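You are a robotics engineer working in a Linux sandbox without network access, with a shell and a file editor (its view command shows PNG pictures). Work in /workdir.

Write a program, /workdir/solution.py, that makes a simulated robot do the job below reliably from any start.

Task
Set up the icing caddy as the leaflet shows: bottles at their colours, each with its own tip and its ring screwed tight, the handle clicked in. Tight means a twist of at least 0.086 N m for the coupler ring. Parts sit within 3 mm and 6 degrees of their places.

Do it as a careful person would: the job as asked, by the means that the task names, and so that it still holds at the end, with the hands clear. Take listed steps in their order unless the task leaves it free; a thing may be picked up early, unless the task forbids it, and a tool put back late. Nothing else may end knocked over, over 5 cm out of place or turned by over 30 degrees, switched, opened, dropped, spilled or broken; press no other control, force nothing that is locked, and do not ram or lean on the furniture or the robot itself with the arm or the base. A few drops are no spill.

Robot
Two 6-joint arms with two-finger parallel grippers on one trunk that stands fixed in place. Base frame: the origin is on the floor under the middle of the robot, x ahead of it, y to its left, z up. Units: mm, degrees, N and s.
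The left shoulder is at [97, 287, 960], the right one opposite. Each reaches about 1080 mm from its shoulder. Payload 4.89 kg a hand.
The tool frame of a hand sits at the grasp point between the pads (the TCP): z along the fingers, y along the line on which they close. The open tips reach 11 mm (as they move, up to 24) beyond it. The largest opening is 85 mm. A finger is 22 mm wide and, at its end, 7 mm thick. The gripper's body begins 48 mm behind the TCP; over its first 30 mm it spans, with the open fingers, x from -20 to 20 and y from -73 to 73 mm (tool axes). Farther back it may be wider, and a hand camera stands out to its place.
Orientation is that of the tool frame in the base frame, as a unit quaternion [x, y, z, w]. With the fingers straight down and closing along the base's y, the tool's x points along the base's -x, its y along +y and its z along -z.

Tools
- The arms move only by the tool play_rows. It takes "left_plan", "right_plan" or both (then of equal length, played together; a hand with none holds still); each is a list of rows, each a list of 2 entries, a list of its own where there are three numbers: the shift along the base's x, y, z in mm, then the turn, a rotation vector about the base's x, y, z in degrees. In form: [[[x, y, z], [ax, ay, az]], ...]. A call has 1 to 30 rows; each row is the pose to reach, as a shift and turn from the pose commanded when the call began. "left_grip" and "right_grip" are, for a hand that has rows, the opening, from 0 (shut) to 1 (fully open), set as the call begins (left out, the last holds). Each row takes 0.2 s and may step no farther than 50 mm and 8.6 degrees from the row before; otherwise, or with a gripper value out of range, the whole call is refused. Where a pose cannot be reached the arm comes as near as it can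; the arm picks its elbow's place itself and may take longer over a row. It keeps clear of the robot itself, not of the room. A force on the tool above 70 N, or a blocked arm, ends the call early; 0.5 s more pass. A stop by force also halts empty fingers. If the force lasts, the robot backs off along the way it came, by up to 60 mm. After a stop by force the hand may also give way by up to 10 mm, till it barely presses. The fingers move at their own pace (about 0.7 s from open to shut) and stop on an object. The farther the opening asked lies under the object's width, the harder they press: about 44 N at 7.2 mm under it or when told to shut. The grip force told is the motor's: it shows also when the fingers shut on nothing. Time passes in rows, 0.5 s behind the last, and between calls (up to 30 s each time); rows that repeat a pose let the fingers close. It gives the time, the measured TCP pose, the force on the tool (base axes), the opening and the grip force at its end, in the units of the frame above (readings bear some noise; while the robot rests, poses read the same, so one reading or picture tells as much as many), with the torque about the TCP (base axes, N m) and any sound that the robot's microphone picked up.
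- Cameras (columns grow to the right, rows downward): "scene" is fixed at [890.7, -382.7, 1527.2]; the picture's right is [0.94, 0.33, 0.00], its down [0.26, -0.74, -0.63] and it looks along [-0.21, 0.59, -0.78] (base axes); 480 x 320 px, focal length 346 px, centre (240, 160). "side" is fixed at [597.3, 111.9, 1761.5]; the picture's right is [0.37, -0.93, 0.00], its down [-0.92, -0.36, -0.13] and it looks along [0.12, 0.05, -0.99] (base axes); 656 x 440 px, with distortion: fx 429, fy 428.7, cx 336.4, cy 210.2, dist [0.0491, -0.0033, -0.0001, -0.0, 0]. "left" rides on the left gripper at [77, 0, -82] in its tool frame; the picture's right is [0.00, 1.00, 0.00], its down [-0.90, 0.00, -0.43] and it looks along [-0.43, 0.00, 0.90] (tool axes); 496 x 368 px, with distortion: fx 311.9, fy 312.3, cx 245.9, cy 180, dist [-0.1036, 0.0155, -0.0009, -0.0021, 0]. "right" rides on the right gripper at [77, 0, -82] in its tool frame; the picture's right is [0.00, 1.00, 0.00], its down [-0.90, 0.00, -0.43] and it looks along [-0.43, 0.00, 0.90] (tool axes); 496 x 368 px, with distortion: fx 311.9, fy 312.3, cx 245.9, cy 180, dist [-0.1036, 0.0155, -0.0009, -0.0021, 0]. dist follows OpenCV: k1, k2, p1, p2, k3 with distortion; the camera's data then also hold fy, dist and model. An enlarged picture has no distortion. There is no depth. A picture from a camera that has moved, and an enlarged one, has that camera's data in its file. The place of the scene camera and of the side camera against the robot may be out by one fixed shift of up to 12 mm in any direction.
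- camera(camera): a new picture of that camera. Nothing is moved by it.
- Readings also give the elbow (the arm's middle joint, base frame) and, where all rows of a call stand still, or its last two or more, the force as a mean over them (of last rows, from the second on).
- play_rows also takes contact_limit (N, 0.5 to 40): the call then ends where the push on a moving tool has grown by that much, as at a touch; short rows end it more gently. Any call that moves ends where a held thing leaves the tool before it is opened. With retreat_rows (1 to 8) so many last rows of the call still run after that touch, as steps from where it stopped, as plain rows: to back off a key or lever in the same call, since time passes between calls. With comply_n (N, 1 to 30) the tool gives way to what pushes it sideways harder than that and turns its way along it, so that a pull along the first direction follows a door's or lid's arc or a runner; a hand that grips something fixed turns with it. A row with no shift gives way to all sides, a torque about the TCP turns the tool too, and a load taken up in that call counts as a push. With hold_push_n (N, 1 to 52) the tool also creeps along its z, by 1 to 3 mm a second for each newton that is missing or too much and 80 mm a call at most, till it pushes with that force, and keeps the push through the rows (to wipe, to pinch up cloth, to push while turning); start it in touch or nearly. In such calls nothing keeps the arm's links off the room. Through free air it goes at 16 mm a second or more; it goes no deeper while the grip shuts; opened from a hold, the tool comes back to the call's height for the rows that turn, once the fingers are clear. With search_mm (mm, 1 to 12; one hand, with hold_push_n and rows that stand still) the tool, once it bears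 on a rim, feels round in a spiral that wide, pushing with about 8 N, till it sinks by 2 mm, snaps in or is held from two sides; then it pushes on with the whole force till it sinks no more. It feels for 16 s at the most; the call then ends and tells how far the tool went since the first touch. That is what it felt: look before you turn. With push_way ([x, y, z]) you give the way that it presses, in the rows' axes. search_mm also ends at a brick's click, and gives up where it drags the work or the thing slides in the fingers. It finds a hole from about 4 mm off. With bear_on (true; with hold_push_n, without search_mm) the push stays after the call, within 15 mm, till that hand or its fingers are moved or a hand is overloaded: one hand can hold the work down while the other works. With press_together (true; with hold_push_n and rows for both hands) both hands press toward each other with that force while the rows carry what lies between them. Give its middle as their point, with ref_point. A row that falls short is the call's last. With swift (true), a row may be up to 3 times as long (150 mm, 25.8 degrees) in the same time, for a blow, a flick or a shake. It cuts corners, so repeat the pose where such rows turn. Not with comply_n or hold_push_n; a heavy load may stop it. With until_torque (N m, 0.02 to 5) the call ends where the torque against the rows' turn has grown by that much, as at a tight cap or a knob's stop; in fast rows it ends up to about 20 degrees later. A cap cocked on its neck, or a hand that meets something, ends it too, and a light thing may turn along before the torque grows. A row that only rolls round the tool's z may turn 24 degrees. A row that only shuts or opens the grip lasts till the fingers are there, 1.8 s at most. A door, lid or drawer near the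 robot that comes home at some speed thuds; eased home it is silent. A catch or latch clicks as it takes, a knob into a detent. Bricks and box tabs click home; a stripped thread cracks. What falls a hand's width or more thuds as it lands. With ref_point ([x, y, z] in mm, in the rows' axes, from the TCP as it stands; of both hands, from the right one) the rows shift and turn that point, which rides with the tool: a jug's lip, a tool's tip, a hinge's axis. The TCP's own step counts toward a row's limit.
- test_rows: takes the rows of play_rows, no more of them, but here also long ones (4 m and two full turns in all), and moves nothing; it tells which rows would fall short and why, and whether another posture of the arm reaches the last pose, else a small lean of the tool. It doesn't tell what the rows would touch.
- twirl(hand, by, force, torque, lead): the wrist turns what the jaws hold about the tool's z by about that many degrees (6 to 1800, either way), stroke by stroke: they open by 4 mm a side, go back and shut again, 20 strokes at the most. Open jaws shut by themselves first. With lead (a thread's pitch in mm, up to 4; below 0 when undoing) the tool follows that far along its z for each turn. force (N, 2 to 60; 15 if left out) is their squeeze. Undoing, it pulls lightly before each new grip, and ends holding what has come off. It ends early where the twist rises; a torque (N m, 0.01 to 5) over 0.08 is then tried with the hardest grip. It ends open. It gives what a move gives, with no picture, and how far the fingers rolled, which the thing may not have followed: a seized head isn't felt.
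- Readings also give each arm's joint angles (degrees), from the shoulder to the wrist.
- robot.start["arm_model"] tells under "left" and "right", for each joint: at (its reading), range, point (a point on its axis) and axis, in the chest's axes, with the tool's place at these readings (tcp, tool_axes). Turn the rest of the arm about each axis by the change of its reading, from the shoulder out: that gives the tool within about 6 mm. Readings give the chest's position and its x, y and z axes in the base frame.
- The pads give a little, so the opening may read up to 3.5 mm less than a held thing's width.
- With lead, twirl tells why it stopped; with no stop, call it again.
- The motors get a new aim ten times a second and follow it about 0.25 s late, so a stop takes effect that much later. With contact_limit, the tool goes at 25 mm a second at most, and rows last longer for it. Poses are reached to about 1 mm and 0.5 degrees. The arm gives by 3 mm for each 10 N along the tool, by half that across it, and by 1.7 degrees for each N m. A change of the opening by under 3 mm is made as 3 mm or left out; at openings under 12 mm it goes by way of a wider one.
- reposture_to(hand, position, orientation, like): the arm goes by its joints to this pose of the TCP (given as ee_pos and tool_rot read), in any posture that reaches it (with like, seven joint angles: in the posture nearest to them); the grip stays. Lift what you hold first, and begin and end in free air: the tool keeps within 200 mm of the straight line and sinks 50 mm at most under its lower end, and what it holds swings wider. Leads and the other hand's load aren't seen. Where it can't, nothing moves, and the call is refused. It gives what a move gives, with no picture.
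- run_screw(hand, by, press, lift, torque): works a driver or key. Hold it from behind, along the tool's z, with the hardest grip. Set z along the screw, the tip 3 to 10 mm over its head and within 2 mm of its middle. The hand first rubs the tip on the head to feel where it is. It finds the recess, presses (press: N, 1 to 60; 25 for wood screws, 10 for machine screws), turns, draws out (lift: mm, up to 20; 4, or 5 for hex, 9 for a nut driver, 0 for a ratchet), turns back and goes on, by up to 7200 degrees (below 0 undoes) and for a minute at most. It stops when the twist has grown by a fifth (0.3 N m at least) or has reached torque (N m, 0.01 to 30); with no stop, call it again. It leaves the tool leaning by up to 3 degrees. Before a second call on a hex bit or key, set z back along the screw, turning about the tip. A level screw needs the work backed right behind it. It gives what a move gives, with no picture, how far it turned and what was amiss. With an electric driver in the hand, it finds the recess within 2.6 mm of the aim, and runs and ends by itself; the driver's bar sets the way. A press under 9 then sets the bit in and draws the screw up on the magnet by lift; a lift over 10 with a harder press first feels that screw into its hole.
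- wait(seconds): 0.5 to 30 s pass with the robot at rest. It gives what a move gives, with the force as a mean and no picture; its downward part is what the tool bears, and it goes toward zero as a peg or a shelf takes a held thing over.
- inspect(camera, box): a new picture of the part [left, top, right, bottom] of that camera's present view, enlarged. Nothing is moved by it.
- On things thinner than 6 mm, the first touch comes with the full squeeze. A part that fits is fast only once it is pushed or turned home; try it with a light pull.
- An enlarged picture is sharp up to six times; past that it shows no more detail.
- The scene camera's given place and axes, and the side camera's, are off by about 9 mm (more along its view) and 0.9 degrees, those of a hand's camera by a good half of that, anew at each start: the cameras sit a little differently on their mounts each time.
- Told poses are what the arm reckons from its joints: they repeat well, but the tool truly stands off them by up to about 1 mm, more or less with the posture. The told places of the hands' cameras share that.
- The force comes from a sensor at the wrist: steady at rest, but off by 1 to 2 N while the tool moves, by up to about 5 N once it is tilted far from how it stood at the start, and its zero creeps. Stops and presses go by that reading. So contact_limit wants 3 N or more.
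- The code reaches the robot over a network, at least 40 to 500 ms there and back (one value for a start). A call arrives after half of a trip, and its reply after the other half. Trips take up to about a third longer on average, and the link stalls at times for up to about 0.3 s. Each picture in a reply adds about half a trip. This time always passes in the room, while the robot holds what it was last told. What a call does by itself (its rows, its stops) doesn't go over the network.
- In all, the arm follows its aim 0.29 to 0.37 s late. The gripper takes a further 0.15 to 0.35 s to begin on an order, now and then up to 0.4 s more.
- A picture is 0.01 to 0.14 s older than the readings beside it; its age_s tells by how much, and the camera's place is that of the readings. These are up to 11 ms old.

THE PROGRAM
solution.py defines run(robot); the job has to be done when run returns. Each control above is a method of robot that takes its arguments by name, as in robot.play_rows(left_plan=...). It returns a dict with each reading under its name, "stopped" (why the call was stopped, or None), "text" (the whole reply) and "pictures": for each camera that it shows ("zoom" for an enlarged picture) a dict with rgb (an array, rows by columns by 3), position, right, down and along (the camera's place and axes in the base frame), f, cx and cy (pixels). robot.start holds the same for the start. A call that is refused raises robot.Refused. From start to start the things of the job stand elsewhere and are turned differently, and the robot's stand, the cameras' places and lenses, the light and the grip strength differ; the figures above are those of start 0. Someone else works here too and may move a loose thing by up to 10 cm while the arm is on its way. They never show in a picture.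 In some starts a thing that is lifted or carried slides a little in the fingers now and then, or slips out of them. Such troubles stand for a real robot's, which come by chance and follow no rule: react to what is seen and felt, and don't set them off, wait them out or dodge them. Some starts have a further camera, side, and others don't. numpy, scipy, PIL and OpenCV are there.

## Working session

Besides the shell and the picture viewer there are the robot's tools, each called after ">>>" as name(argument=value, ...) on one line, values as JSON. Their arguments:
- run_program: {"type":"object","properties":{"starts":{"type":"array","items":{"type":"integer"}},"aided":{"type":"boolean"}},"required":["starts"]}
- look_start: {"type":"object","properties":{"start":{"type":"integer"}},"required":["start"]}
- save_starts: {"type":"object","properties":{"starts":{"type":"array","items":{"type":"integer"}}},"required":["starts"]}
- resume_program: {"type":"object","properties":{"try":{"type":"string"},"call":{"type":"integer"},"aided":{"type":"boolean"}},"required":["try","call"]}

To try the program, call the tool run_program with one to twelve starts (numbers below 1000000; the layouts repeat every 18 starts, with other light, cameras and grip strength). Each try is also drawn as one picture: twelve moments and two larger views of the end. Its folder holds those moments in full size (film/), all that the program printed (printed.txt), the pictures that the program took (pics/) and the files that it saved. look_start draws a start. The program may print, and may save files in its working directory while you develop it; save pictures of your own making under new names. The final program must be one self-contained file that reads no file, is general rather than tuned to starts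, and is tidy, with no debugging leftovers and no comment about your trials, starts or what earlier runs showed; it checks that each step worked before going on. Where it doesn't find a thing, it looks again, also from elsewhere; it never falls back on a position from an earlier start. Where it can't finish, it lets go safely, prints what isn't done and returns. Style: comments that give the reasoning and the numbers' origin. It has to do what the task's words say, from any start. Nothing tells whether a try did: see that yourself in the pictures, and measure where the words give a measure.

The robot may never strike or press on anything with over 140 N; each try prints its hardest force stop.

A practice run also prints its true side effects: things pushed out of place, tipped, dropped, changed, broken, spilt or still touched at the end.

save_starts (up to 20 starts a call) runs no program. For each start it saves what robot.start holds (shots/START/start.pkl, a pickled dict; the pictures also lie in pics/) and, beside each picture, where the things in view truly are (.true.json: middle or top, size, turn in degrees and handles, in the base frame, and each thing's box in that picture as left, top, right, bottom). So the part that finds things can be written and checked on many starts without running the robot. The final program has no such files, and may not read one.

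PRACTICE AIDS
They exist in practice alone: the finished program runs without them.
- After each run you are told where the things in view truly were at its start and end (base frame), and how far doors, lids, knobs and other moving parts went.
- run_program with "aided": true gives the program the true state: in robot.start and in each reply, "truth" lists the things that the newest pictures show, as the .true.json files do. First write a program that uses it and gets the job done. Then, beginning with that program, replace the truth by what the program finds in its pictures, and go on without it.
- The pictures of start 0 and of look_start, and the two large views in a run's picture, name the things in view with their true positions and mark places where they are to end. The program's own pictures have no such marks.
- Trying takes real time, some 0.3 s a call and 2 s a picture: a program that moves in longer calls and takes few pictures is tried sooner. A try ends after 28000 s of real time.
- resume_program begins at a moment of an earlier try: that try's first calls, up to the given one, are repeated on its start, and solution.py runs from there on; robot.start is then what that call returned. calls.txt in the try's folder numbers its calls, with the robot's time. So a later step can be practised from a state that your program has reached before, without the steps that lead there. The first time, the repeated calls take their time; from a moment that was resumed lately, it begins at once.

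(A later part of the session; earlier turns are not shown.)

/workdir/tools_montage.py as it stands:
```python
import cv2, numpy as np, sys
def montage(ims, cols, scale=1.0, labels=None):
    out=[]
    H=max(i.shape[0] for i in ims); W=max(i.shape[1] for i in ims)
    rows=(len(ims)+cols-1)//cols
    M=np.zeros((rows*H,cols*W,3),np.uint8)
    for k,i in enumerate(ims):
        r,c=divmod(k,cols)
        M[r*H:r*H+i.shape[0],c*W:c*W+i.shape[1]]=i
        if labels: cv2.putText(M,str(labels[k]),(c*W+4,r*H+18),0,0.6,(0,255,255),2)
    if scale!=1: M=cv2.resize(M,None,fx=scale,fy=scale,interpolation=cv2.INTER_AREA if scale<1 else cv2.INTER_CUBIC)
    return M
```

```bash
cd /workdir && cat src/p4_arm.py src/p5_plan.py
```

```text
# ---------------------------------------------------------------------------------------------
# The arms
# ---------------------------------------------------------------------------------------------

class Setback(Exception):
    """A step didn't go as planned. It is tried again after a fresh look at the bench."""


# Link lengths, from the joint positions in robot.start["arm_model"].
UPPER_ARM, FOREARM, WRIST_ASIDE, WRIST_LINK, WRIST_TO_TCP = 425.0, 392.2, 134.0, 100.0, 242.0
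LONGEST_SPAN = 814.5   # shoulder to wrist, with the elbow still bent by 9 degrees
SPIN_LIMIT = 168.0     # the last joint ends at 175 degrees either way
OPEN = 85.0
DOWN = turn(Y, 180)    # fingers straight down, the camera on the robot's side


def hand_balls(opening):
    """Balls (x, y, z, radius) that fill the hand; those away from the pads include a margin."""
    y, end = opening / 2, finger_reach(opening)
    finger = np.vstack([
        lattice((-10, 0, 10), (y + 1, y + 6.5), (end - 1,), (1,)),
        lattice((-7, 0, 7), (y + 3.75,), end - np.array([5, 13, 22, 32]), (4,)),
        lattice((0,), (y + 7.5,), end - np.array([16, 26, 36]), (6.5,)),
        lattice((-10, 10), (y + 10,), (end - 46,), (10,)),
        lattice((0,), (y + 22,), (end - 48,), (12,)),
        lattice((0,), (y / 2 + 36,), (end / 2 - 58,), (17,)),
        lattice((0,), (18, 50), (-72,), (24,))])
    body = lattice((0,), (0,), (-112, -155, -198), (45,))
    return np.vstack([finger, finger * (1, -1, 1, 1), body,
                      [(-38, 0, -103, 24), (55, 0, -118, 20), (81, 0, -101, 27)]])  # plug, camera


class Posture:
    """Where the joints are, elbow up, for each of a stack of tool poses."""

    def __init__(self, arm, tools):
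        x, z = tools[:, :3, 0], tools[:, :3, 2]
        centre = tools[:, :3, 3] - WRIST_TO_TCP * z
        flat = (centre - arm.shoulder)[:, :2]
        self.pan = np.arctan2(flat[:, 1], flat[:, 0]) + arm.sign * np.arcsin(
            np.minimum(WRIST_ASIDE / np.linalg.norm(flat, axis=1), 1))
        self.out = np.c_[np.cos(self.pan), np.sin(self.pan), 0 * self.pan]
        left = np.cross(Z, self.out)
        link, aside = unit(np.cross(z, left)), arm.sign * left
        corner = centre - WRIST_LINK * link
        wrist = corner + WRIST_ASIDE * aside
        self.span = np.linalg.norm(wrist - arm.shoulder, axis=1)
        along = np.minimum((self.span + (UPPER_ARM ** 2 - FOREARM ** 2) / self.span) / 2, UPPER_ARM)
        straight = unit(wrist - arm.shoulder)
        elbow = (arm.shoulder + along[:, None] * straight
                 + np.sqrt(UPPER_ARM ** 2 - along ** 2)[:, None] * np.cross(straight, left))
        self.spin = np.degrees(np.arctan2((np.cross(x, link) * z).sum(1), -(x * link).sum(1)))
        # With the tool nearly along the elbow's axis, the wrist would have to flip.
        self.sound = (abs(self.spin) < SPIN_LIMIT) & (abs((z * left).sum(1)) < 0.88) & (self.span > 330)
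        # The joints' housings and the forearm, as balls of 55 mm radius.
        self.balls = np.stack([centre, centre + 25 * link, corner, corner - 15 * aside, wrist + 12 * aside]
                              + [wrist + share * (elbow - wrist) for share in (0.2, 0.4, 0.7, 1)], 1)


def between(a, b, step=45.0, twist=None):
    """Poses from a (left out) to b, at most `step` mm and 6 degrees apart.

    The turn is split into a tilt and a `twist` about the vertical, so what is upright at both ends
    stays upright on the way.
    """
    if twist is None:
        twist = rotation_vector(b @ inverse(a))[2]
    tilt, way = rotation_vector(turn(Z, -twist) @ b @ inverse(a)), (b - a)[:3, 3]
    count = int(max(np.linalg.norm(way) / step, np.hypot(twist, np.linalg.norm(tilt)) / 6)) + 1
    shares = np.arange(1, count + 1)[:, None] / count
    turns = (Rotation.from_rotvec(shares * twist * Z, degrees=True)
             * Rotation.from_rotvec(shares * tilt, degrees=True)).as_matrix()
    return [frame(axes @ a[:3, :3], a[:3, 3] + share * way) for axes, share in zip(turns, shares)]


class Arm:
    def __init__(self, robot, side):
        self.robot, self.side, self.sign = robot, side, 1 if side == "left" else -1
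        self.shoulder = np.add(robot.start["chest position"], robot.start["arm_model"][side]["point"][0])
        self.lens, self.eye = robot.start["pictures"][side], Eye()
        self.load = None  # what the fingers hold, posed in the tool's frame
        self.read(robot.start)

    def read(self, reply):
        self.pose = frame(Rotation.from_quat(reply[self.side + "_tool_rot"]).as_matrix(),
                          reply[self.side + "_ee_pos"])
        self.opening, self.squeeze = reply[self.side + "_grip_width"], reply[self.side + "_grasp_force"]
        self.text = reply["text"]
        self.force, self.torque = (np.array(reply[self.side + key]) for key in ("_wrist_force", "_wrist_torque"))
        return reply["stopped"]

    @property
    def held(self):
        return self.load.at(self.pose @ self.load.pose)

    def play(self, poses, opening=None, step=45.0, **how):
        """Takes the tool through the poses; returns why it was stopped, or None."""
        poses = [pose for a, b in zip([self.pose, *poses], poses) for pose in between(a, b, step)]
        if opening is not None:
            how[self.side + "_grip"] = float(np.clip(opening / OPEN, 0, 1))
        for first in range(0, len(poses), 28):  # 28 rows of 6 degrees stay under half a turn
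            how[self.side + "_plan"] = [
                [(pose - self.pose)[:3, 3].tolist(), rotation_vector(pose @ inverse(self.pose)).tolist()]
                for pose in poses[first:first + 28]]
            stopped = self.read(self.robot.play_rows(**how))
            if stopped:
                return stopped
        return None

    def go(self, poses, opening=None, step=45.0, within=3.0):
        """A move through free air that has to end within so many mm of its last pose."""
        goal = poses[-1]
        for _ in range(3):
            stopped = self.play([*poses, goal, goal], opening, step)  # the repeats let the arm settle
            if stopped:
                raise Setback(f"the {self.side} arm was stopped: {stopped}")
            miss = max(np.linalg.norm((goal - self.pose)[:3, 3]),
                       2 * np.linalg.norm(rotation_vector(goal @ inverse(self.pose))))
            if miss < within:
                return
            poses, opening = [], None
        if miss > 4:
            raise Setback(f"the {self.side} arm fell short of its aim")

    def feel(self, goal, newtons, step=4.0):
        """A slow move that ends at the first touch; tells whether there was one."""
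        return bool(self.play([goal], step=step, contact_limit=newtons))

    def nudge(self, by):
        """A step from the pose last commanded, which adds to a push that is already on."""
        return self.read(self.robot.play_rows(**{self.side + "_plan": [[list(by), [0, 0, 0]]] * 3}))

    def grip(self, opening):
        self.read(self.robot.play_rows(**{self.side + "_plan": [[[0, 0, 0], [0, 0, 0]]],
                                          self.side + "_grip": float(np.clip(opening / OPEN, 0, 1))}))

    def picture(self, close_on=None, margin=12.0):
        """A view from this hand: the whole one, or one enlarged round a thing."""
        if close_on is None:
            picture = self.robot.camera(camera=self.side)["pictures"][self.side]
        else:
            wide = View(self.lens, self.pose, self.opening, self.eye)
            pixels = wide.project(carry(close_on.pose, close_on.shape.bounds)).clip(0, wide.size)
            needed = np.ptp(pixels, axis=0) + 2 * margin * wide.pixels_per_mm(close_on.middle)
            size = wide.size * np.clip((needed / wide.size).max(), 1 / 6, 1)  # sharp up to six times
            low = np.clip((pixels.min(0) + pixels.max(0) - size) / 2, 0, wide.size - size)
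            box = np.r_[low, low + size].astype(int).tolist()
            picture = self.robot.inspect(camera=self.side, box=box)["pictures"]["zoom"]
        # The picture's axes tell the tool's turn more finely than the rounded quaternion does.
        axes = Rotation.from_matrix(np.c_[picture["right"], picture["down"], picture["along"]]).as_matrix()
        return View(picture, frame(axes @ NOMINAL_MOUNT[:3, :3].T, self.pose[:3, 3]), self.opening, self.eye)



# ---------------------------------------------------------------------------------------------
# Planning: ways to hold a part, and routes that touch nothing
# ---------------------------------------------------------------------------------------------

HOVER = 65.0  # the hand comes straight down from this height; there the part is in mid-picture


def looking(yaw, lean):
    """The hand turned to the left by `yaw`, its fingers leaning away from the camera by `lean`."""
    return turn(Z, yaw) @ turn(Y, -lean) @ DOWN


def aimed_at(point, yaw, lean, distance):
    """The tool's pose that shows the point 8 degrees above mid-picture, clear of the fingers."""
    sight = NOMINAL_MOUNT @ turn(X, 8) @ shift(0, 0, distance)
    return shift(point) @ looking(yaw, lean) @ shift(-sight[:3, 3])


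class Grasp:
    """The tool's pose in a part's frame, the part's width there and the opening to come with."""

    def __init__(self, pose, width, opening, cost):
        self.pose, self.width, self.opening, self.cost = pose, width, opening, cost


def pinches(width, floor, openings, leans):
    """Grasps across a part's axis, with the pads' lowest corner `floor` mm up the part."""
    return [Grasp(shift(0, 0, floor + 11 * abs(np.sin(np.radians(lean)))) @ turn(Y, lean) @ DOWN
                  @ shift(0, 0, -finger_reach(width)), width, opening, (lean / 20) ** 2 + 2 * k)
            for lean in sorted({sign * lean for lean in leans for sign in (-1, 1)})
            for k, opening in enumerate(openings)]


def tip_grasps():
    """Steep leans stand a fallen tip up; the square-on grasps only move it as it lies."""
    square_on = [Grasp(shift(0, 0, 14) @ turn(Y, -sign * 102) @ DOWN @ shift(0, 0, 6 - finger_reach(17)),
                       17.5, 32, 3) for sign in (-1, 1)]
    return pinches(17.5, 3, (32, 26), (0, 6, 12, 20, 30, 40, 50, 62, 70)) + square_on


def handle_grasps():
    """The wooden grip in the middle of the pads, the hand leaning along it or rolled round it."""
    return [Grasp(shift(0, 0, GRIP_Z) @ turn(X, roll) @ turn(Y, lean) @ DOWN @ shift(0, 0, -5), 21.6, 50,
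                  (roll / 20) ** 2 + (lean / 12) ** 2)
            for roll in (0, 8, -8, 16, -16, 24, -24, 32, -32, 40, -40) for lean in (0, 10, -10, 20, -20)]


# For each shape: its grasps, and the turns about its z that leave it the same. The bottle is held
# above 36 mm because 28 mm of it go into the pocket.
GRASPS = {BOTTLE: (pinches(41, 36, (60, 50), (0, 6, 12, 20, 30, 40, 50)), 90),
          RING: (pinches(33.8, 2.5, (52, 42), (0, 6, 12, 20, 30, 40)), 15),
          HANDLE: (handle_grasps(), 180),
          **{shape: (tip_grasps(), 15) for shape in TIPS.values()}}


class Transfer:
    """One pick and place: the tool takes the thing at `tool` and leaves it in the pose `goal`."""

    def __init__(self, cost, arm, thing, grasp, tool, goal):
        self.cost, self.arm, self.thing, self.grasp, self.tool, self.goal = cost, arm, thing, grasp, tool, goal


class Room:
    """What the arms have to keep clear of."""

    def __init__(self):
        self.things = {}
        self.clutter = None
        self.level = None    # the bench's height
        self.wall = np.inf   # nothing of the arm may go farther left than this

    def others(self, *names):
        return [thing for name, thing in self.things.items() if name not in names]

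    def clearances(self, arm, tools, opening, ignore=(), load=None):
        """For each obstacle and tool pose, the gap left by arm, hand and load; the bench is first."""
        balls = hand_balls(opening)
        if load is not None:
            points = carry(load.pose, load.shape.edges(1000 * X)[0][::3])
            balls = np.vstack([balls, np.c_[points, np.zeros(len(points))]])
        centres = balls[:, :3] @ tools[:, :3, :3].transpose(0, 2, 1) + tools[:, None, :3, 3]
        links = Posture(arm, tools).balls
        centres, radii = np.hstack([centres, links]), np.r_[balls[:, 3], np.full(links.shape[1], 55.0)]
        gaps = [(centres[..., 2] - radii).min(1) - self.level, self.wall - (centres[..., 1] + radii).max(1)]
        for thing in self.others(*ignore):
            near = np.linalg.norm(centres - thing.middle, axis=-1) - radii < np.linalg.norm(thing.shape.box.half) + 25
            gap = np.full(near.shape, 25.0)
            gap[near] = thing.distance(centres[near]) - np.broadcast_to(radii, near.shape)[near]
            gaps.append(gap.min(1))
        return np.array(gaps + [(self.clutter.distance(centres) - radii).min(1)])

    def pose_costs(self, arm, tools, openings, ignore, heights):
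        """What speaks against each tool pose and the way straight up from it; inf if it won't do."""
        cost = np.zeros(len(tools))
        for height in (0, max(heights)):
            posture = Posture(arm, shift(0, 0, height) @ tools)
            cost += np.where(posture.sound & (posture.span < LONGEST_SPAN), 0, np.inf)
        cost += np.exp((np.minimum(posture.span, LONGEST_SPAN) - 805) / 8) + (posture.spin / 110) ** 2
        tightest = None
        for height, opening in itertools.product(heights, openings):
            fine = np.isfinite(cost)
            if not fine.any():
                return cost
            gaps = self.clearances(arm, shift(0, 0, height) @ tools[fine], opening, ignore)
            if tightest is None:
                tightest = np.full((len(gaps), len(tools)), np.inf)
            tightest[:, fine] = np.minimum(tightest[:, fine], gaps)
            cost[tightest.min(0) < 0.3] = np.inf
        return cost + 8 * np.exp(-np.maximum(tightest[1:], 0) / 4).sum(0)

    def holds(self, arm, thing, grasps, ignore, leaving=False):
        """For each grasp, the least cost of using it on the thing, and the tool's pose for that.

        When `leaving` the thing, the fingers open only as far as it takes to let go.
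        """
        variants = np.array(headings(np.eye(4), GRASPS[thing.shape][1]))
        tools = thing.pose @ variants[None] @ np.array([grasp.pose for grasp in grasps])[:, None]
        costs = np.zeros(tools.shape[:2])
        openings = np.array([release_opening(grasp) if leaving else grasp.opening for grasp in grasps])
        for opening in set(openings):
            same = openings == opening
            costs[same] = self.pose_costs(arm, tools[same].reshape(-1, 4, 4), (grasps[0].width, opening),
                                          ignore, (0, 15, 38, HOVER)).reshape(-1, len(variants))
        costs += 20 * tools[..., 2, 1] ** 2  # the fingers had better close on a level line
        best = costs.argmin(1)
        return costs.min(1), tools[np.arange(len(best)), best]

    def plan(self, arm, thing, goal):
        """The best way for the arm to bring the thing to the goal pose in one hold."""
        grasps = GRASPS[thing.shape][0]
        (taking, takes), (putting, puts) = (self.holds(arm, thing.at(pose), grasps, [thing.name], leaving)
                                            for pose, leaving in ((thing.pose, False), (goal, True)))
        costs = taking + putting + [grasp.cost for grasp in grasps]
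        k = costs.argmin()
        return Transfer(costs[k], arm, thing, grasps[k], takes[k], puts[k] @ inverse(grasps[k].pose))

    def tucked_in(self, arm, tools):
        """The poses, drawn in where they would overstretch the arm or bring it to the wall."""
        tools = np.array(tools)
        for _ in range(6):
            posture = Posture(arm, tools)
            tools[:, :3, 3] -= np.maximum(posture.span - LONGEST_SPAN, 0)[:, None] * posture.out
            tools[:, 1, 3] -= np.maximum(posture.balls[..., 1].max(1) + 55 - self.wall, 0)
        return tools

    def route(self, arm, goal, opening):
        """Poses to the goal: up, across and down, and no higher than is needed.

        An empty hand goes over everything that stands loose, as that may have been moved.
        """
        ends = np.array([arm.pose, goal])
        twist = safe_twist(arm, goal)
        gaps = self.clearances(arm, ends, opening, load=arm.load)
        wanted = np.minimum(gaps.min(1, keepdims=True) - 1, 15)
        wanted[1] = min(wanted[1], -1)
        short = np.linalg.norm((goal - arm.pose)[:3, 3]) < 60
        best = (-np.inf, None)
        for height in (0, 60, 110, 160, 220, 300)[0 if short or arm.load else 2:]:
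            a, b = (shift(0, 0, max(height - gap, 0)) @ end for end, gap in zip(ends, gaps[0]))
            poses = self.tucked_in(arm, between(arm.pose, a, 15) + between(a, b, 15, twist) + between(b, goal, 15))
            spare = (self.clearances(arm, poses, opening, load=arm.load) - wanted).min()
            if np.all(abs(Posture(arm, poses).spin) < SPIN_LIMIT + 5) and spare > best[0]:
                best = (spare, poses)
            if best[0] >= 0:
                break
        if best[0] < -10:
            raise Setback(f"the {arm.side} arm has no clear way")
        return thinned(best[1])

    def viewpoints(self, arm, thing, count):
        """Tool poses for close views of the thing, from directions well apart."""
        tools = np.array([aimed_at(thing.middle, yaw, lean, distance) for yaw in range(0, 360, 20)
                          for lean in (0, 15, 30) for distance in (210, 270, 340)])
        eyes = (tools @ arm.eye.mount)[:, :3, 3]
        cost = self.pose_costs(arm, tools, (OPEN,), (), (0, -15)) + np.linalg.norm(eyes - thing.middle, axis=1) / 50
        corners = thing.middle + 0.7 * (carry(thing.pose, thing.shape.bounds) - thing.middle)
        for k in np.flatnonzero(np.isfinite(cost)):
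            cost[k] += 8 * hidden(corners, eyes[k], self.others(thing.name)).mean()
        chosen = []
        while len(chosen) < count and np.isfinite(cost).any():
            k = cost.argmin()
            chosen.append(tools[k])
            cost += 8 * np.exp(-(angle_between(eyes - thing.middle, eyes[k] - thing.middle) / 28) ** 2)
        return chosen


def safe_twist(arm, goal):
    """The turn about the vertical from here to the goal that doesn't pass the last joint's stop."""
    posture = Posture(arm, np.array([arm.pose, goal]))
    twist = 2 * np.degrees(np.arctan2(*Rotation.from_matrix((goal @ inverse(arm.pose))[:3, :3]).as_quat()[2:]))
    by_joints = np.degrees(np.diff(posture.pan)[0]) - np.diff(posture.spin)[0]
    return by_joints + wrap(twist - by_joints)


def release_opening(grasp):
    return min(grasp.opening, grasp.width + 11)


def thinned(poses):
    """Only as many of the closely spaced poses as the rows' limits need."""
    kept = [poses[0]]
    for pose, following in zip(poses[1:], poses[2:]):
        if (np.linalg.norm((following - kept[-1])[:3, 3]) > 35
                or np.linalg.norm(rotation_vector(following @ inverse(kept[-1]))) > 5.9):
            kept.append(pose)
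    return kept + [poses[-1]]
```

```bash
cd /workdir && cat src/p6_bench.py
```

```text
# ---------------------------------------------------------------------------------------------
# Looking over the bench
# ---------------------------------------------------------------------------------------------

SEARCH_AREA = (550, -420), (1250, 700)  # what the arms can work on, ahead of the trunk
# Overlapping wide views of that area (x, y, z, yaw, lean), from above the hands' starting height.
STATIONS = [(700, 330, 1080, 10, 0), (850, 340, 1050, 65, 5), (820, 300, 1040, 5, 5), (800, 130, 1040, -10, 5),
            (760, -30, 1030, -20, 10), (660, -30, 1070, -10, 0), (680, 160, 1080, 0, 0)]
PARKED = {"left": shift(480, 350, 1080) @ DOWN, "right": shift(430, -330, 1080) @ DOWN}
FURNISHINGS = ("caddy", "leaflet", "rest", "rack")


class Bench(Room):
    """The room as the hands' cameras show it."""

    def __init__(self, left, right):
        super().__init__()
        self.left, self.right = left, right
        self.fitted = set()  # the parts that sit in the caddy and move with it
        self.surveys = 0
        self.ground = None   # corners of an area that is known to be bench

    def rise(self, arm):
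        """Straight up to where nothing on the bench is in the way."""
        height = max(1030 - arm.pose[2, 3], 0)
        if height:
            arm.go(list(self.tucked_in(arm, between(arm.pose, shift(0, 0, height) @ arm.pose, 30))))

    def park(self, arm):
        if np.linalg.norm((PARKED[arm.side] - arm.pose)[:3, 3]) > 10:
            self.fly(arm, PARKED[arm.side])

    def fly(self, arm, goal):
        """An empty hand's move above everything, for when the bench isn't known."""
        self.rise(arm)
        arm.go(thinned(self.tucked_in(arm, between(arm.pose, goal, 15, safe_twist(arm, goal)))), OPEN)

    def wide_views(self, arm, tools):
        views = []
        for tool in tools:
            self.fly(arm, tool)
            views.append(arm.picture())
        return views

    def calibrate(self, views):
        """Bare bench fills most of the pictures' upper half, so that half's median is its grey."""
        eye = views[0].eye
        eye.grey = np.median(np.vstack([view.rgb[20:200, 60:-60].reshape(-1, 3) for view in views]), 0)
        if calibrate_on_fingers(views) < 0.4:
            eye.mount, eye.calibrated = NOMINAL_MOUNT, False
            raise Setback("a hand's camera doesn't show its fingers clearly")

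    def find_caddy(self, overview):
        """The first time, the bench's height is taken from where the views agree on the caddy."""
        kind, level = KINDS["caddy"], self.level
        if level is None:
            level = max(range(660, 841, 12), key=lambda z: max(
                [score for score, _ in overview.candidates(kind, z)], default=0))
        found = find(kind, overview.views, overview, level, [], True)
        if not found or found[0][0] < 0.12:
            raise Setback("the caddy isn't in sight")
        return fit(found[0][1], overview.views, SWIVEL + RISE, reach=8)

    def survey(self):
        """Finds everything anew; each survey looks from somewhat other places than the last."""
        arm, angle = self.left, 2.4 * self.surveys  # the golden angle never repeats
        aside = min(self.surveys, 1) * np.array([25 * np.cos(angle) - 15, 40 * np.sin(angle) - 20, 0])
        self.surveys += 1
        self.park(self.right)
        views = self.wide_views(arm, [shift(aside + station[:3]) @ looking(*station[3:]) for station in STATIONS])
        if not arm.eye.calibrated:
            self.calibrate(views)
        caddy = self.find_caddy(Overview(views, *SEARCH_AREA))
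        views += self.wide_views(arm, [aimed_at(caddy.middle, yaw, 0, 370) for yaw in (-75, 75)])
        if self.level is None:
            caddy = calibrate_on_thing(caddy, views, views)
        self.things = {name: self.things[name] for name in self.fitted | ({"caddy"} & set(self.things))}
        self.move_caddy(caddy)
        if match(caddy, views, self.others("caddy")) < 0.35:
            raise Setback("the caddy isn't clearly seen")
        self.level = caddy.pose[2, 3]
        self.find_the_rest(views)

    def move_caddy(self, caddy):
        for name in self.fitted:
            self.things[name] = self.things[name].at(
                caddy.pose @ inverse(self.things["caddy"].pose) @ self.things[name].pose)
        self.things["caddy"] = caddy

    def unoccupied(self, overview):
        points = overview.points(self.level + 6)
        return np.all([thing.distance(points, 10) > (-1 if thing.shape is RACK else 5)
                       for thing in self.others()], 0)

    def find_the_rest(self, views):
        """Large things first, since they hide the small ones and explain away their own edges.

        True finds score 0.35 to 0.8; the best false ones reach 0.27.
        """
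        overview = Overview(views, *SEARCH_AREA)
        for name, kind in KINDS.items():
            if name not in self.things and kind.shape not in TIPS.values():
                found = find(kind, views, overview, self.level, self.others(), self.unoccupied(overview))
                if found and found[0][0] > 0.3:
                    self.things[name] = found[0][1]
                elif name in FURNISHINGS:
                    raise Setback(f"the {name} isn't in sight")
        if "handle" not in self.things:
            self.find_handle(views)
        # The handle's rest stands at the bench's left end; beyond that, a shelf is in the arm's way.
        self.wall = min(self.wall, self.things["rest"].middle[1] + 95) if self.ground is None else self.wall
        if self.ground is None:
            self.ground = np.vstack([carry(thing.pose, thing.shape.bounds)[:, :2] for thing in self.others("leaflet")])
        self.clutter = Clutter(Overview([view.without(self.others()) for view in views], *SEARCH_AREA), self.level)
        for finish in ("black", "gold", "silver"):
            if finish + " tip" not in self.things:
                self.find_tip(KINDS[finish + " tip"], views)

    def find_handle(self, views):
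        handle = Thing("handle", HANDLE, self.things["rest"].pose @ shift(0, 0, REST_FLOOR))
        handle = fit(handle, views, SWIVEL, self.others())
        if match(handle, views, self.others()) > 0.3:
            self.things["handle"] = handle

    def beyond_ground(self, overview):
        """For each cell, how far it lies outside the area that is known to be bench."""
        inside = np.zeros(overview.cells.shape[:2], np.uint8)
        corners = ((self.ground - overview.low) / overview.CELL).astype(np.int32)
        cv2.fillConvexPoly(inside, cv2.convexHull(corners[:, ::-1].copy()), 1)
        return (ndimage.distance_transform_edt(1 - inside) - ndimage.distance_transform_edt(inside)) * overview.CELL

    def find_tip(self, kind, views):
        """A tip is a few pixels wide in the wide views, so each likely one gets a closer look."""
        overview = Overview([view.without(self.others()) for view in views], *SEARCH_AREA)
        allowed = (self.unoccupied(overview) & (self.beyond_ground(overview) < 200)
                   & (self.clutter.inside < -12) & (overview.cells[..., 1] < self.wall))
        for _, tip in find(kind, views, overview, self.level, self.others(), allowed, count=4)[:5]:
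            self.things[kind.name] = tip
            close = self.close_views(self.left, tip, 2, margin=22)
            others = self.others(kind.name)
            base = np.r_[tip.middle[:2], self.level]
            poses = [tip.pose] + [shift(base) @ stance for stance in kind.stances]
            edges, tip = settle(kind, poses, close, others, span=12)
            if edges * np.sqrt(colour_agreement(kind, tip, close, others, ("busy", "calm"))) > 0.3:
                self.things[kind.name] = tip
                return
            del self.things[kind.name]

    def travel(self, arm, goal, opening=None, within=3.0):
        self.park(self.right if arm is self.left else self.left)
        arm.go(self.route(arm, goal, arm.opening if opening is None else opening), opening, within=within)

    def close_views(self, arm, thing, count, margin=12.0):
        views = []
        for tool in self.viewpoints(arm, thing, count):
            self.travel(arm, tool, OPEN)
            views.append(arm.picture(thing, margin))
        return views

    def hiding(self, arm, name):
        """All that may hide the named thing from the arm's camera."""
        return self.others(name) + ([arm.held] if arm.load else [])

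    def refit(self, arm, name, ways=SWIVEL):
        """The named thing as an enlarged picture from here shows it, if it is still about there."""
        thing, others = self.things[name], self.hiding(arm, name)
        view = arm.picture(thing)
        offsets = lattice(*[np.arange(-6, 6.1, 1.5)] * 2, (0,))
        offset = offsets[np.argmax(matches(thing, [view], others, offsets, slack=0.9) - 0.004 * np.hypot(*offsets.T[:2]))]
        thing = fit(thing.at(shift(offset) @ thing.pose), [view], ways, others,
                    reach=2 + 0.02 * thing.shape.box.half.max())
        if match(thing, [view], others) < 0.25:
            raise Setback(f"the {name} isn't where it was")
        if name == "caddy":
            self.move_caddy(thing)
        self.things[name] = thing
        return thing

    def free_spots(self, count):
        """Places on the bench with the most room round them, preferring those near the robot."""
        overview = Overview([], *SEARCH_AREA)
        points = overview.points(self.level + 10)
        room = np.min([thing.distance(points, 0) for thing in self.others()] + [self.clutter.distance(points)], 0)
        score = np.where(self.beyond_ground(overview) < -10, np.minimum(room, 90) - 0.05 * np.hypot(*overview.cells.T).T, -np.inf)
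        spots = []
        for _ in range(count):
            spot = overview.cells[np.unravel_index(score.argmax(), score.shape)]
            spots.append(np.r_[spot, self.level])
            score[np.linalg.norm(overview.cells - spot, axis=-1) < 70] = -np.inf
        return spots
```

```bash
cd /workdir && cat src/p7_job.py src/z_dev.py
```

```text
# ---------------------------------------------------------------------------------------------
# The job
# ---------------------------------------------------------------------------------------------

COLOURS = ("blue", "pink", "green")  # the outer pockets first, while there is room between them
# The leaflet's steps in order. Each names its parts, what they go on and where on that.
STEPS = [{f"{colour} bottle": ("caddy", shift(POCKET_X[colour], 0, POCKET_FLOOR)) for colour in COLOURS},
         {f"{TIP_OF[colour]} tip": (f"{colour} bottle", shift(0, 0, NECK_TOP)) for colour in COLOURS},
         {f"{colour} ring": (f"{colour} bottle", shift(0, 0, RING_STARTS)) for colour in COLOURS},
         {"handle": ("caddy", shift(0, 0, CADDY_TOP - LEG_DEPTH))}]
SEATS = {name: seat for step in STEPS for name, seat in step.items()}
TIGHT = 0.17       # N m: twice what the task asks, and half of what turns the loose caddy
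MOST_SETBACKS = 14


class Job:
    def __init__(self, robot):
        self.robot = robot
        self.left, self.right = Arm(robot, "left"), Arm(robot, "right")
        self.bench = Bench(self.left, self.right)
        self.done = set()
        self.transfer = None  # the pick and place that is under way

    # Taking and putting

    def take(self, transfer):
        arm, bench, grasp, name = transfer.arm, self.bench, transfer.grasp, transfer.thing.name
        bench.travel(arm, shift(0, 0, HOVER) @ transfer.tool, grasp.opening)
        thing = bench.refit(arm, name)
        tool = thing.pose @ inverse(transfer.thing.pose) @ transfer.tool
        self.come_down(arm, tool, name)
        # 5 mm under the width gives some 25 N; the handle is pushed home by the pads' friction alone.
        arm.grip(0 if thing.shape is HANDLE else grasp.width - 5.5)
        if not -4 < arm.opening - grasp.width < 2.5:
            arm.grip(grasp.opening)
            raise Setback(f"the fingers didn't close on the {name}")
        # Closing centres and squares the thing between the pads.
        short = (inverse(arm.pose) @ tool)[:3, 3] * (1, 0, 1)
        arm.load, self.transfer = thing.at(shift(short) @ inverse(grasp.pose)), transfer
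        transfer.origin = arm.held.pose
        del bench.things[name]
        transfer.outline = self.outline_in_hand(arm, arm.load)
        arm.go([shift(0, 0, HOVER) @ arm.pose], step=12)
        self.check_hold(arm)

    def come_down(self, arm, tool, name):
        arm.go([shift(0, 0, HOVER - 10) @ tool], within=0.8)
        if arm.feel(tool, 5) and arm.pose[2, 3] > tool[2, 3] + 2.5:
            raise Setback(f"the fingers met something on their way to the {name}")
        arm.go([tool], within=0.6)

    def check_hold(self, arm):
        if arm.squeeze < 5 or arm.opening < 5:
            raise Setback(f"the {arm.load.name} slipped out of the fingers")

    def outline_in_hand(self, arm, expected):
        """Between flat pads, a thing can only slide along them and swing about their line."""
        held, (x, y, z) = expected.at(arm.pose @ expected.pose), arm.pose[:3, :3].T
        view = arm.picture(held, margin=15)
        offsets = lattice(np.arange(-12, 12.1, 1.5), np.arange(-9, 18.1, 1.5)) @ [x, z]
        scores = matches(held, [view], (), offsets, slack=0.8) - 0.004 * np.linalg.norm(offsets, axis=1)
        held = fit(held.at(shift(offsets[scores.argmax()]) @ held.pose), [view], [(False, x), (False, z), (True, y)], reach=2)
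        return held.at(inverse(arm.pose) @ held.pose)

    def measure_load(self, arm):
        self.check_hold(arm)
        outline = self.outline_in_hand(arm, self.transfer.outline)
        return outline

    def aim(self, arm, goal, base):
        """The tool's pose that brings the load to the goal, after a look at both from just above."""
        bench = self.bench
        bench.travel(arm, shift(0, 0, HOVER) @ goal @ inverse(arm.load.pose))
        self.measure_load(arm)
        if base is not None:
            before = bench.things[base].pose
            bench.refit(arm, "caddy", SWIVEL + RISE)
            if base != "caddy":
                bench.refit(arm, base)
            goal = bench.things[base].pose @ inverse(before) @ goal
        return goal

    def lower(self, arm, goal, entry, newtons):
        """Lowers the load from `entry` mm above the goal till it bears; returns how high it stayed."""
        tool = goal @ inverse(arm.load.pose)
        arm.go([shift(0, 0, HOVER - 5) @ tool], step=20)
        arm.go([shift(0, 0, entry) @ tool], step=8, within=0.4)
        self.transfer.weight = arm.force[2]
        arm.feel(shift(0, 0, -6) @ tool, newtons, step=1.5)
        self.check_hold(arm)
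        return arm.pose[2, 3] - tool[2, 3]

    def release(self, arm, pose):
        thing, arm.load = arm.load.at(pose), None
        self.bench.things[thing.name] = thing
        arm.grip(release_opening(self.transfer.grasp))
        arm.go([shift(0, 0, HOVER) @ arm.pose], step=12)

    def set_down(self, arm, goal):
        self.lower(arm, self.aim(arm, goal, None), 12, 4)
        self.release(arm, goal)

    def seat(self, arm, goal):
        """Puts the load in its place on the caddy, with a fresh look and aim after each miss."""
        name, shape = arm.load.name, arm.load.shape
        entry, newtons = {BOTTLE: (33, 8), RING: (46, 4), HANDLE: (26, 6)}.get(shape, (15, 4))
        for _ in range(3):
            goal = self.aim(arm, goal, SEATS[name][0])
            if self.lower(arm, goal, entry, newtons) < (8 if shape is HANDLE else 3):
                break
            arm.go([shift(0, 0, entry) @ arm.pose], step=8)
        else:
            raise Setback(f"the {name} didn't go into its place")
        if shape is HANDLE:
            self.click_in(arm)
        self.bench.fitted.add(name)
        self.release(arm, goal)
        self.bench.refit(arm, name)

    def click_in(self, arm):
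        """Pushes the handle home, tries it with a light pull and leaves it without strain."""
        unloaded = self.transfer.weight
        for _ in range(2):
            for _ in range(20):  # the arm gives by 0.3 to 0.6 mm a newton, so a step adds 4 to 8 N
                if arm.nudge(-2.5 * Z) or "heard" in arm.text or arm.force[2] - unloaded > 55:
                    break
            depth = arm.pose[2, 3]
            # 4 N lift a loose handle, but not the caddy with its bottles (10 N).
            while arm.force[2] - unloaded > -4 and arm.pose[2, 3] < depth + 8:
                arm.nudge(np.clip(0.25 * (arm.force[2] - unloaded + 5), 0.8, 5) * Z)
            if arm.force[2] - unloaded <= -4:
                arm.nudge(-2 * Z)
                return
        raise Setback("the handle didn't click in")

    # Choosing how

    def detour(self, thing, goal):
        """The best first leg for a thing that no single hold brings to its goal."""
        bench, options = self.bench, []
        stances = [np.eye(4)]
        if thing.tilt > 30:
            lying = shift(*-thing.middle[:2], -bench.level) @ thing.pose
            stances += headings(lying, 60)
        for spot, stance in itertools.product(bench.free_spots(4), stances):
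            between_legs = shift(spot) @ stance
            onward = min(bench.plan(self.left, thing.at(between_legs), goal).cost, 60)
            for arm in (self.left, self.right):
                first = bench.plan(arm, thing, between_legs)
                first.cost += onward + 5 * (arm is self.right)
                options.append(first)
        return min(options, key=lambda transfer: transfer.cost)

    def bring(self, names):
        """Brings one of the parts to its place, or nearer to it."""
        bench = self.bench
        missing = [name for name in names if name not in bench.things]
        if missing == names:
            raise Setback(f"the {missing[0]} isn't in sight")
        for name in [name for name in names if name not in missing]:
            base, seat = SEATS[name]
            goal = bench.things[base].pose @ seat
            transfer = bench.plan(self.left, bench.things[name], goal)
            if transfer.cost < 40:
                self.take(transfer)
                self.seat(transfer.arm, transfer.goal)
                return
        transfer = self.detour(bench.things[name], goal)
        if np.isinf(transfer.cost):
            raise Setback(f"no hand can get at the {name}")
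        if not transfer.arm.eye.calibrated:
            bench.park(self.left)
            bench.calibrate(bench.wide_views(transfer.arm, [
                shift(x, -100, 1060) @ looking(yaw, 0) for x, yaw in ((650, 0), (720, 25), (790, 10), (700, 50), (640, 35))]))
        self.take(transfer)
        self.set_down(transfer.arm, transfer.goal)

    def screw(self, name):
        arm, bench = self.left, self.bench
        ring = bench.things[name]
        grasps = pinches(33.8, 2.5, (46,), (0, 1, 2, 3, 4, 6))
        costs, tools = bench.holds(arm, ring, grasps, bench.fitted | {"caddy"})
        costs = costs + [200 * grasp.cost for grasp in grasps]
        tool = tools[costs.argmin()]
        bench.travel(arm, shift(0, 0, HOVER) @ tool, 46)
        bench.refit(arm, "caddy", SWIVEL + RISE)
        tool = bench.refit(arm, name).pose @ inverse(ring.pose) @ tool
        self.come_down(arm, tool, name)
        for _ in range(3):
            stopped = arm.read(self.robot.twirl(hand=arm.side, by=1080, lead=THREAD_PITCH, torque=TIGHT))
            if stopped:
                break
        arm.go([shift(0, 0, HOVER) @ arm.pose], step=12)
        bottle = bench.refit(arm, SEATS[name][0])
        bench.things[name] = ring.at(bottle.pose @ shift(0, 0, RING_HOME))
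        bench.refit(arm, name, RISE)

    def work(self):
        self.bench.survey()
        for step in STEPS:
            while names := [name for name in step if name not in self.done]:
                placed = [name for name in names if name in self.bench.fitted]
                if not placed:
                    self.bring(names)
                    continue
                if self.bench.things[placed[0]].shape is RING:
                    self.screw(placed[0])
                self.done.add(placed[0])

    def let_go(self):
        """Whatever is still in a hand goes back to where it was taken from."""
        for arm in (self.left, self.right):
            if arm.load is not None:
                try:
                    self.check_hold(arm)
                    self.set_down(arm, self.transfer.origin)
                except Setback:
                    arm.load = None


def run(robot):
    job = Job(robot)
    for _ in range(MOST_SETBACKS):
        try:
            job.work()
            break
        except (Setback, robot.Refused) as setback:
            print(f"Setback: {setback}.")
            job.let_go()
    for arm in (job.left, job.right):
        job.bench.park(arm)
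    left_over = [name for name in SEATS if name not in job.done]
    print("Not done: " + ", ".join(left_over) + "." if left_over else "The caddy is set up.")



# ======================================= DEV ONLY =======================================
import time as _time, pickle as _pickle
np.set_printoptions(precision=1, suppress=True, linewidth=200)
_S = dict(n=0, t=0.0, views=[], truth=None, calls=0)
def _pose(p):
    return f"{p[:3,3]} tilt {angle_between(p[:3,2],Z):.1f} hd {heading(p[:3,0]):.1f}"
_print = print
_LOG = open('log.txt', 'w')
def print(*a):
    _print(f"[{_S['t']:.0f}]", *a); _print(f"[{_S['t']:.0f}] >>>", *a, file=_LOG, flush=True)
def _log(*a): _print(f"[{_S['t']:.0f}]", *a, file=_LOG, flush=True)
def _draw(view, things, others, tag):
    if view.eye.grey is None: return
    im = np.clip(view.rgb / view.eye.grey * 95, 0, 255).astype(np.uint8)[:, :, ::-1].copy()
    for t in things:
        p, n = seen_edges(t, view, [o for o in others if o.name != t.name])
        for u in view.project(p): cv2.circle(im, tuple((u * 8).astype(int)), 6, (0, 0, 255), -1, cv2.LINE_AA, 3)
    _S['n'] += 1
    cv2.putText(im, f"{_S['n']} t{_S['t']:.0f} {tag}", (3, 14), 0, 0.5, (0, 255, 255), 1)
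    cv2.imwrite(f"d{_S['n']:03d}.jpg", im)
def _wrap(owner, name, before=None, after=None):
    old = owner[name] if isinstance(owner, dict) else getattr(owner, name)
    def new(*a, **k):
        if before: before(*a, **k)
        r = old(*a, **k)
        if after: after(r, *a, **k)
        return r
    if isinstance(owner, dict): owner[name] = new
    else: setattr(owner, name, new)
def _read(r, arm, reply):
    _S['t'] = reply['time_s']
    extra = [l[:150] for l in reply['text'].split('\n') if l and not l.startswith(('time_s', 'left_', 'right_', 'chest', 'left joints allow', 'right joints allow', 'stopped in row'))]
    st = reply['stopped']
    if (st or extra) and reply['time_s'] > 0:
        _log('   ', arm.side[0], arm.pose[:3, 3], 'F', arm.force, 'Tz', arm.torque[2], 'w', arm.opening, 'g', arm.squeeze, '|', 'touch' if st and 'as much as was asked' in st else (st or '')[:110], extra or '')
_wrap(Arm, 'read', after=_read)
def _pic(v, arm, *a, **k):
    _S['last'] = v
    if len(_S['views']) < 400: _S['views'].append(dict(t=_S['t'], side=arm.side, pic={k: x for k, x in v.picture.items()}, tool=v.tool, opening=v.opening, load=None if arm.load is None else (arm.load.name, arm.load.pose), truth=_S['truth'], things={n: t.pose for n, t in _S['job'].bench.things.items()}))
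_wrap(Arm, 'picture', after=_pic)
_wrap(Job, '__init__', after=lambda r, job, robot: _S.update(job=job))
def _surveyed(r, b):
    _log('survey', b.surveys, 'level', round(b.level, 1), 'wall', round(b.wall), 'mount', (b.left.eye.mount - NOMINAL_MOUNT)[:3, 3], 'cpu', round(_time.process_time()))
    _log('     ', '; '.join(f"{n} {t.middle.round()}" + (f" tilt {t.tilt:.0f}" if t.tilt > 5 and n != 'leaflet' else '') for n, t in b.things.items() if n not in b.fitted))
_wrap(Bench, 'survey', after=_surveyed)
_wrap(globals(), 'find', after=lambda r, kind, *a, **k: _S.setdefault('finds', []).append(f"{kind.name}:" + '/'.join(f'{s:.2f}' for s, _ in r[:3])))
_wrap(Bench, 'find_the_rest', after=lambda r, *a: _log('     ', ' '.join(_S.pop('finds', []))))
def _agree(r, kind, thing, views, others, skip=()):
    if skip and views:
        _log('  close', kind.name, thing.middle, 'tilt', round(thing.tilt), f'edges {match(thing, views, others):.2f} colour {r:.2f}')
        for v in views: _draw(v, [thing], others, 'close ' + kind.name)
_wrap(globals(), 'colour_agreement', after=_agree)
_old_refit = Bench.refit
def _refit(b, arm, name, *a, **k):
    old = b.things[name]
    try:
        return _old_refit(b, arm, name, *a, **k)
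    finally:
        new = b.things.get(name, old); o = b.hiding(arm, name)
        _log('  refit', name, 'd', new.middle - old.middle, 'turn', rotation_vector(new.pose @ inverse(old.pose)), f"m {match(new, [_S['last']], o):.2f}", f"#{_S['n']+1}")
        _draw(_S['last'], [new], o, 'refit ' + name)
Bench.refit = _refit
def _truth_of(thing):
    if not _S['truth']: return None
    key = {'handle': 'caddy handle', 'caddy': 'icing caddy'}.get(thing.name) or ('ring' if 'ring' in thing.name else thing.name.replace(' ', ' icing '))
    c = [t for t in _S['truth'] if key in t['name']]
    return min(c, key=lambda t: np.linalg.norm(t['centre'] - thing.middle)) if c else None
def _oih(r, job, arm, expected):
    new = r.at(arm.pose @ r.pose); t = _truth_of(new)
    tr = '' if t is None else f"TRUE d {carry(inverse(arm.pose), t['centre']) - arm.load.middle} tilt {t['tilt']} (believed {arm.held.tilt:.0f})"
    _log('  in hand', r.name, 'd', r.middle - expected.middle, 'turn', rotation_vector(r.pose @ inverse(expected.pose))[1].round(1), f"m {match(expected.at(arm.pose @ expected.pose), [_S['last']]):.2f}->{match(new, [_S['last']]):.2f}", 'w', arm.opening, 'g', arm.squeeze, f"#{_S['n']+1}", tr)
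    _draw(_S['last'], [new], [], 'load ' + r.name)
_wrap(Job, 'outline_in_hand', after=_oih)
class _Robot:
    def __init__(s, r): s.r = r; s.start = r.start; s.Refused = r.Refused
    def __getattr__(s, n):
        def call(**k):
            o = getattr(s.r, n)(**k)
            if o.get('truth') and o.get('pictures'): _S['truth'] = o['truth']
            return o
        return call
_wrap(Job, 'take', before=lambda job, t: _log('TAKE', t.thing.name, t.arm.side, f'cost {t.cost:.1f} open {t.grasp.opening} lean {angle_between(t.tool[:3,2],-Z):.0f} yaw {wrap(heading(t.tool[:3,0])-180):.0f} -> lean {angle_between((t.goal@t.grasp.pose)[:3,2],-Z):.0f} yaw {wrap(heading((t.goal@t.grasp.pose)[:3,0])-180):.0f}', t.goal[:3, 3]))
_wrap(Job, 'lower', after=lambda r, job, arm, *a: _log(f'  lowered {r:.1f}'))
_wrap(Job, 'screw', before=lambda job, name: _log('SCREW', name))
_old_run = run
def run(robot):
    try:
        _old_run(_Robot(robot))
    finally:
        j = _S['job']
        _log('end cpu', round(_time.process_time()))
        for v in _S['views']: v['pic']['rgb'] = cv2.imencode('.png', v['pic']['rgb'])[1]
        _pickle.dump(dict(views=_S['views'], eyes={a.side: (a.eye.mount, a.eye.grey) for a in (j.left, j.right)}, level=j.bench.level), open('dev.pkl', 'wb'))
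```

```bash
cd /workdir && cat dev.py dm.py build.sh; ls; ls runs | tail -20
```

```text
import glob,pickle,sys,time
exec(''.join(open(f).read() for f in sorted(glob.glob('/workdir/src/p*.py'))))
from tools_montage import montage
np.set_printoptions(precision=2,suppress=True,linewidth=220)
def mkview(d,eye):
    c=d['cam']; Rc=np.c_[c['right'],c['down'],c['along']]; u,_,vt=np.linalg.svd(Rc)
    tool=frame(u@vt@NOMINAL_MOUNT[:3,:3].T,d['p'])
    v=View(c,tool,d['w'],eye); v.tag=d['tag']; return v
def loadset(s):
    D,T=pickle.load(open(f'/workdir/data/{s}.pkl','rb')); eye=Eye()
    V=[mkview(d,eye) for d in D]
    eye.grey=np.median(np.vstack([v.rgb[20:200,60:-60].reshape(-1,3) for v in V if v.tag=='survey']),0)
    return V,T,eye
def draw(view,things,scale=1,others=()):
    im=np.clip(view.rgb/view.eye.grey*95,0,255).astype(np.uint8)[:,:,::-1]
    im=cv2.resize(im,None,fx=scale,fy=scale,interpolation=cv2.INTER_CUBIC).copy()
    for t in things:
        p,n=seen_edges(t,view,[o for o in list(things)+list(others) if o is not t])
        for u in view.project(p): cv2.circle(im,tuple(((u+.5)*scale*8-4).astype(int)),6,(0,0,255),-1,cv2.LINE_AA,3)
    m=cv2.resize(view.unmasked(),None,fx=scale,fy=scale,interpolation=cv2.INTER_NEAREST).astype(np.uint8)
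    cv2.drawContours(im,cv2.findContours(m,cv2.RETR_LIST,cv2.CHAIN_APPROX_NONE)[0],-1,(0,255,0),1)
    return im
def calibrated(s):
    import os
    V,T,eye=loadset(s); S=[v for v in V if v.tag=='survey']; A=[v for v in V if v.tag in('survey','calib','calibz')]
    calibrate_on_fingers(S); c=np.array(T['icing caddy']['centre'])
    cad=calibrate_on_thing(Thing('caddy',CADDY,shift(c-[0,0,20])@turn(Z,90)),A,S)
    return V,T,eye,cad
def truth_thing(name,t,off=np.zeros(3)):
    c=np.array(t['centre'])+off; R=turn(Z,t['yaw'])
    if 'tip' in name: sh=TIPS[name.split()[0]]
    elif 'ring' in name: sh=RING
    elif 'icing bottle' in name: sh=BOTTLE
    elif name=='nozzle stand': sh=RACK
    elif name=='handle rest': sh=REST; R=turn(Z,t['yaw']+90)
    elif name=='caddy handle': sh=HANDLE
    elif name=='icing caddy': sh=CADDY; R=turn(Z,t['yaw']+180)
    else: return None
    if sh in (RING,BOTTLE,HANDLE): c=c+[0,0,.5]
    return Thing(name,sh,shift(c)@R@shift(-sh.box.centre))
def quick(s):
    V,T,eye=loadset(s); m,cp=pickle.load(open('/workdir/data/mounts.pkl','rb'))[s]; eye.mount=m; eye.calibrated=True
    off=cp[:3,3]+[0,0,20]-T['icing caddy']['centre']
    return V,T,eye,Thing('caddy',CADDY,cp),off
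ALL=list(range(18,36))+[36,41,43]
TN={'caddy':'icing caddy','rack':'nozzle stand','rest':'handle rest','ring':'coupler ring','handle':'caddy handle'}
def truths(T,name):
    n=TN.get(name) or name.replace(' ',' icing ')
    return [t for k,t in T.items() if k.startswith(n)]
SHAPE_OF=lambda n: HANDLE if n=='handle' else KINDS[n].shape
class FakeRobot:
    def __init__(s,k=0): s.start=pickle.load(open(f'/workdir/shots/{k%18}/start.pkl','rb'))
class NoClutter:
    name='clutter'
    def distance(s,p,e=None): return np.full(p.shape[:-1],99.)
def loadrun(run):
    run=sorted(glob.glob(f'/workdir/runs/{run}*'))[-1]; d=pickle.load(open(run+'/dev.pkl','rb')); eyes={}
    for side,(m,g) in d['eyes'].items():
        e=eyes[side]=Eye(); e.mount,e.grey,e.calibrated=m,g,True
    V=[]
    for v in d['views']:
        v['pic']['rgb']=cv2.imdecode(v['pic']['rgb'],1); w=View(v['pic'],v['tool'],v['opening'],eyes[v['side']])
        w.t=v['t']; w.things={n:Thing(n,SHAPE_OF(n),p) for n,p in v['things'].items()}; w.truth=v.get('truth')
        w.load=v['load'] and Thing(v['load'][0],SHAPE_OF(v['load'][0]),v['load'][1]); V.append(w)
    job=Job(FakeRobot(int(run.split('start')[1]))); job.left.eye,job.right.eye=eyes['left'],eyes['right']
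    b=job.bench; b.level=d['level']; b.things=dict(V[-1].things); b.clutter=NoClutter()
    b.wall=b.things['rest'].middle[1]+95 if 'rest' in b.things else 600
    return V,job
# dm.py RUN n1 n2 ... : montage of annotated dev pictures -> v/a.png
import sys,glob
from tools_montage import *
run=sorted(glob.glob(f'runs/{sys.argv[1]}*'))[-1]
ns=[]
for a in sys.argv[2:]:
    ns+= list(range(int(a.split('-')[0]),int(a.split('-')[-1])+1))
ims=[cv2.resize(cv2.imread(f'{run}/d{n:03d}.jpg'),(496,368)) for n in ns if glob.glob(f'{run}/d{n:03d}.jpg')]
cv2.imwrite('v/a.png',montage(ims,3 if len(ims)>4 else 2))
#!/bin/bash
# build.sh [final]
cd /workdir
python - "$1" <<'PY'
import glob,sys
parts=[open(f).read().strip('\n') for f in sorted(glob.glob('src/p*.py'))]
text='\n\n\n'.join(parts)+'\n'
if sys.argv[1]!='final': text+=open('src/z_dev.py').read()
open('solution.py','w').write(text)
PY
python -c "import runpy; runpy.run_path('solution.py')" && wc -l solution.py
build.sh
data
dev.py
dm.py
dv.py
lib0.py
log.txt
mv.py
pics
runs
shots
solution.py
src
start0
t_cal.py
t_col.py
t_find.py
t_find2.py
t_kin.py
t_m.py
t_plan.py
t_show.py
t_tune1.py
t_tune2.py
t_tune3.py
t_tune4.py
tools_montage.py
tune.py
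v
012_start27
013_start28
013_start29
013_start30
013_start31
013_start32
013_start33
013_start34
013_start35
014_start36
014_start41
014_start43
015_start5
016_start5
017_start0
017_start1
017_start2
017_start3
017_start4
017_start6
```

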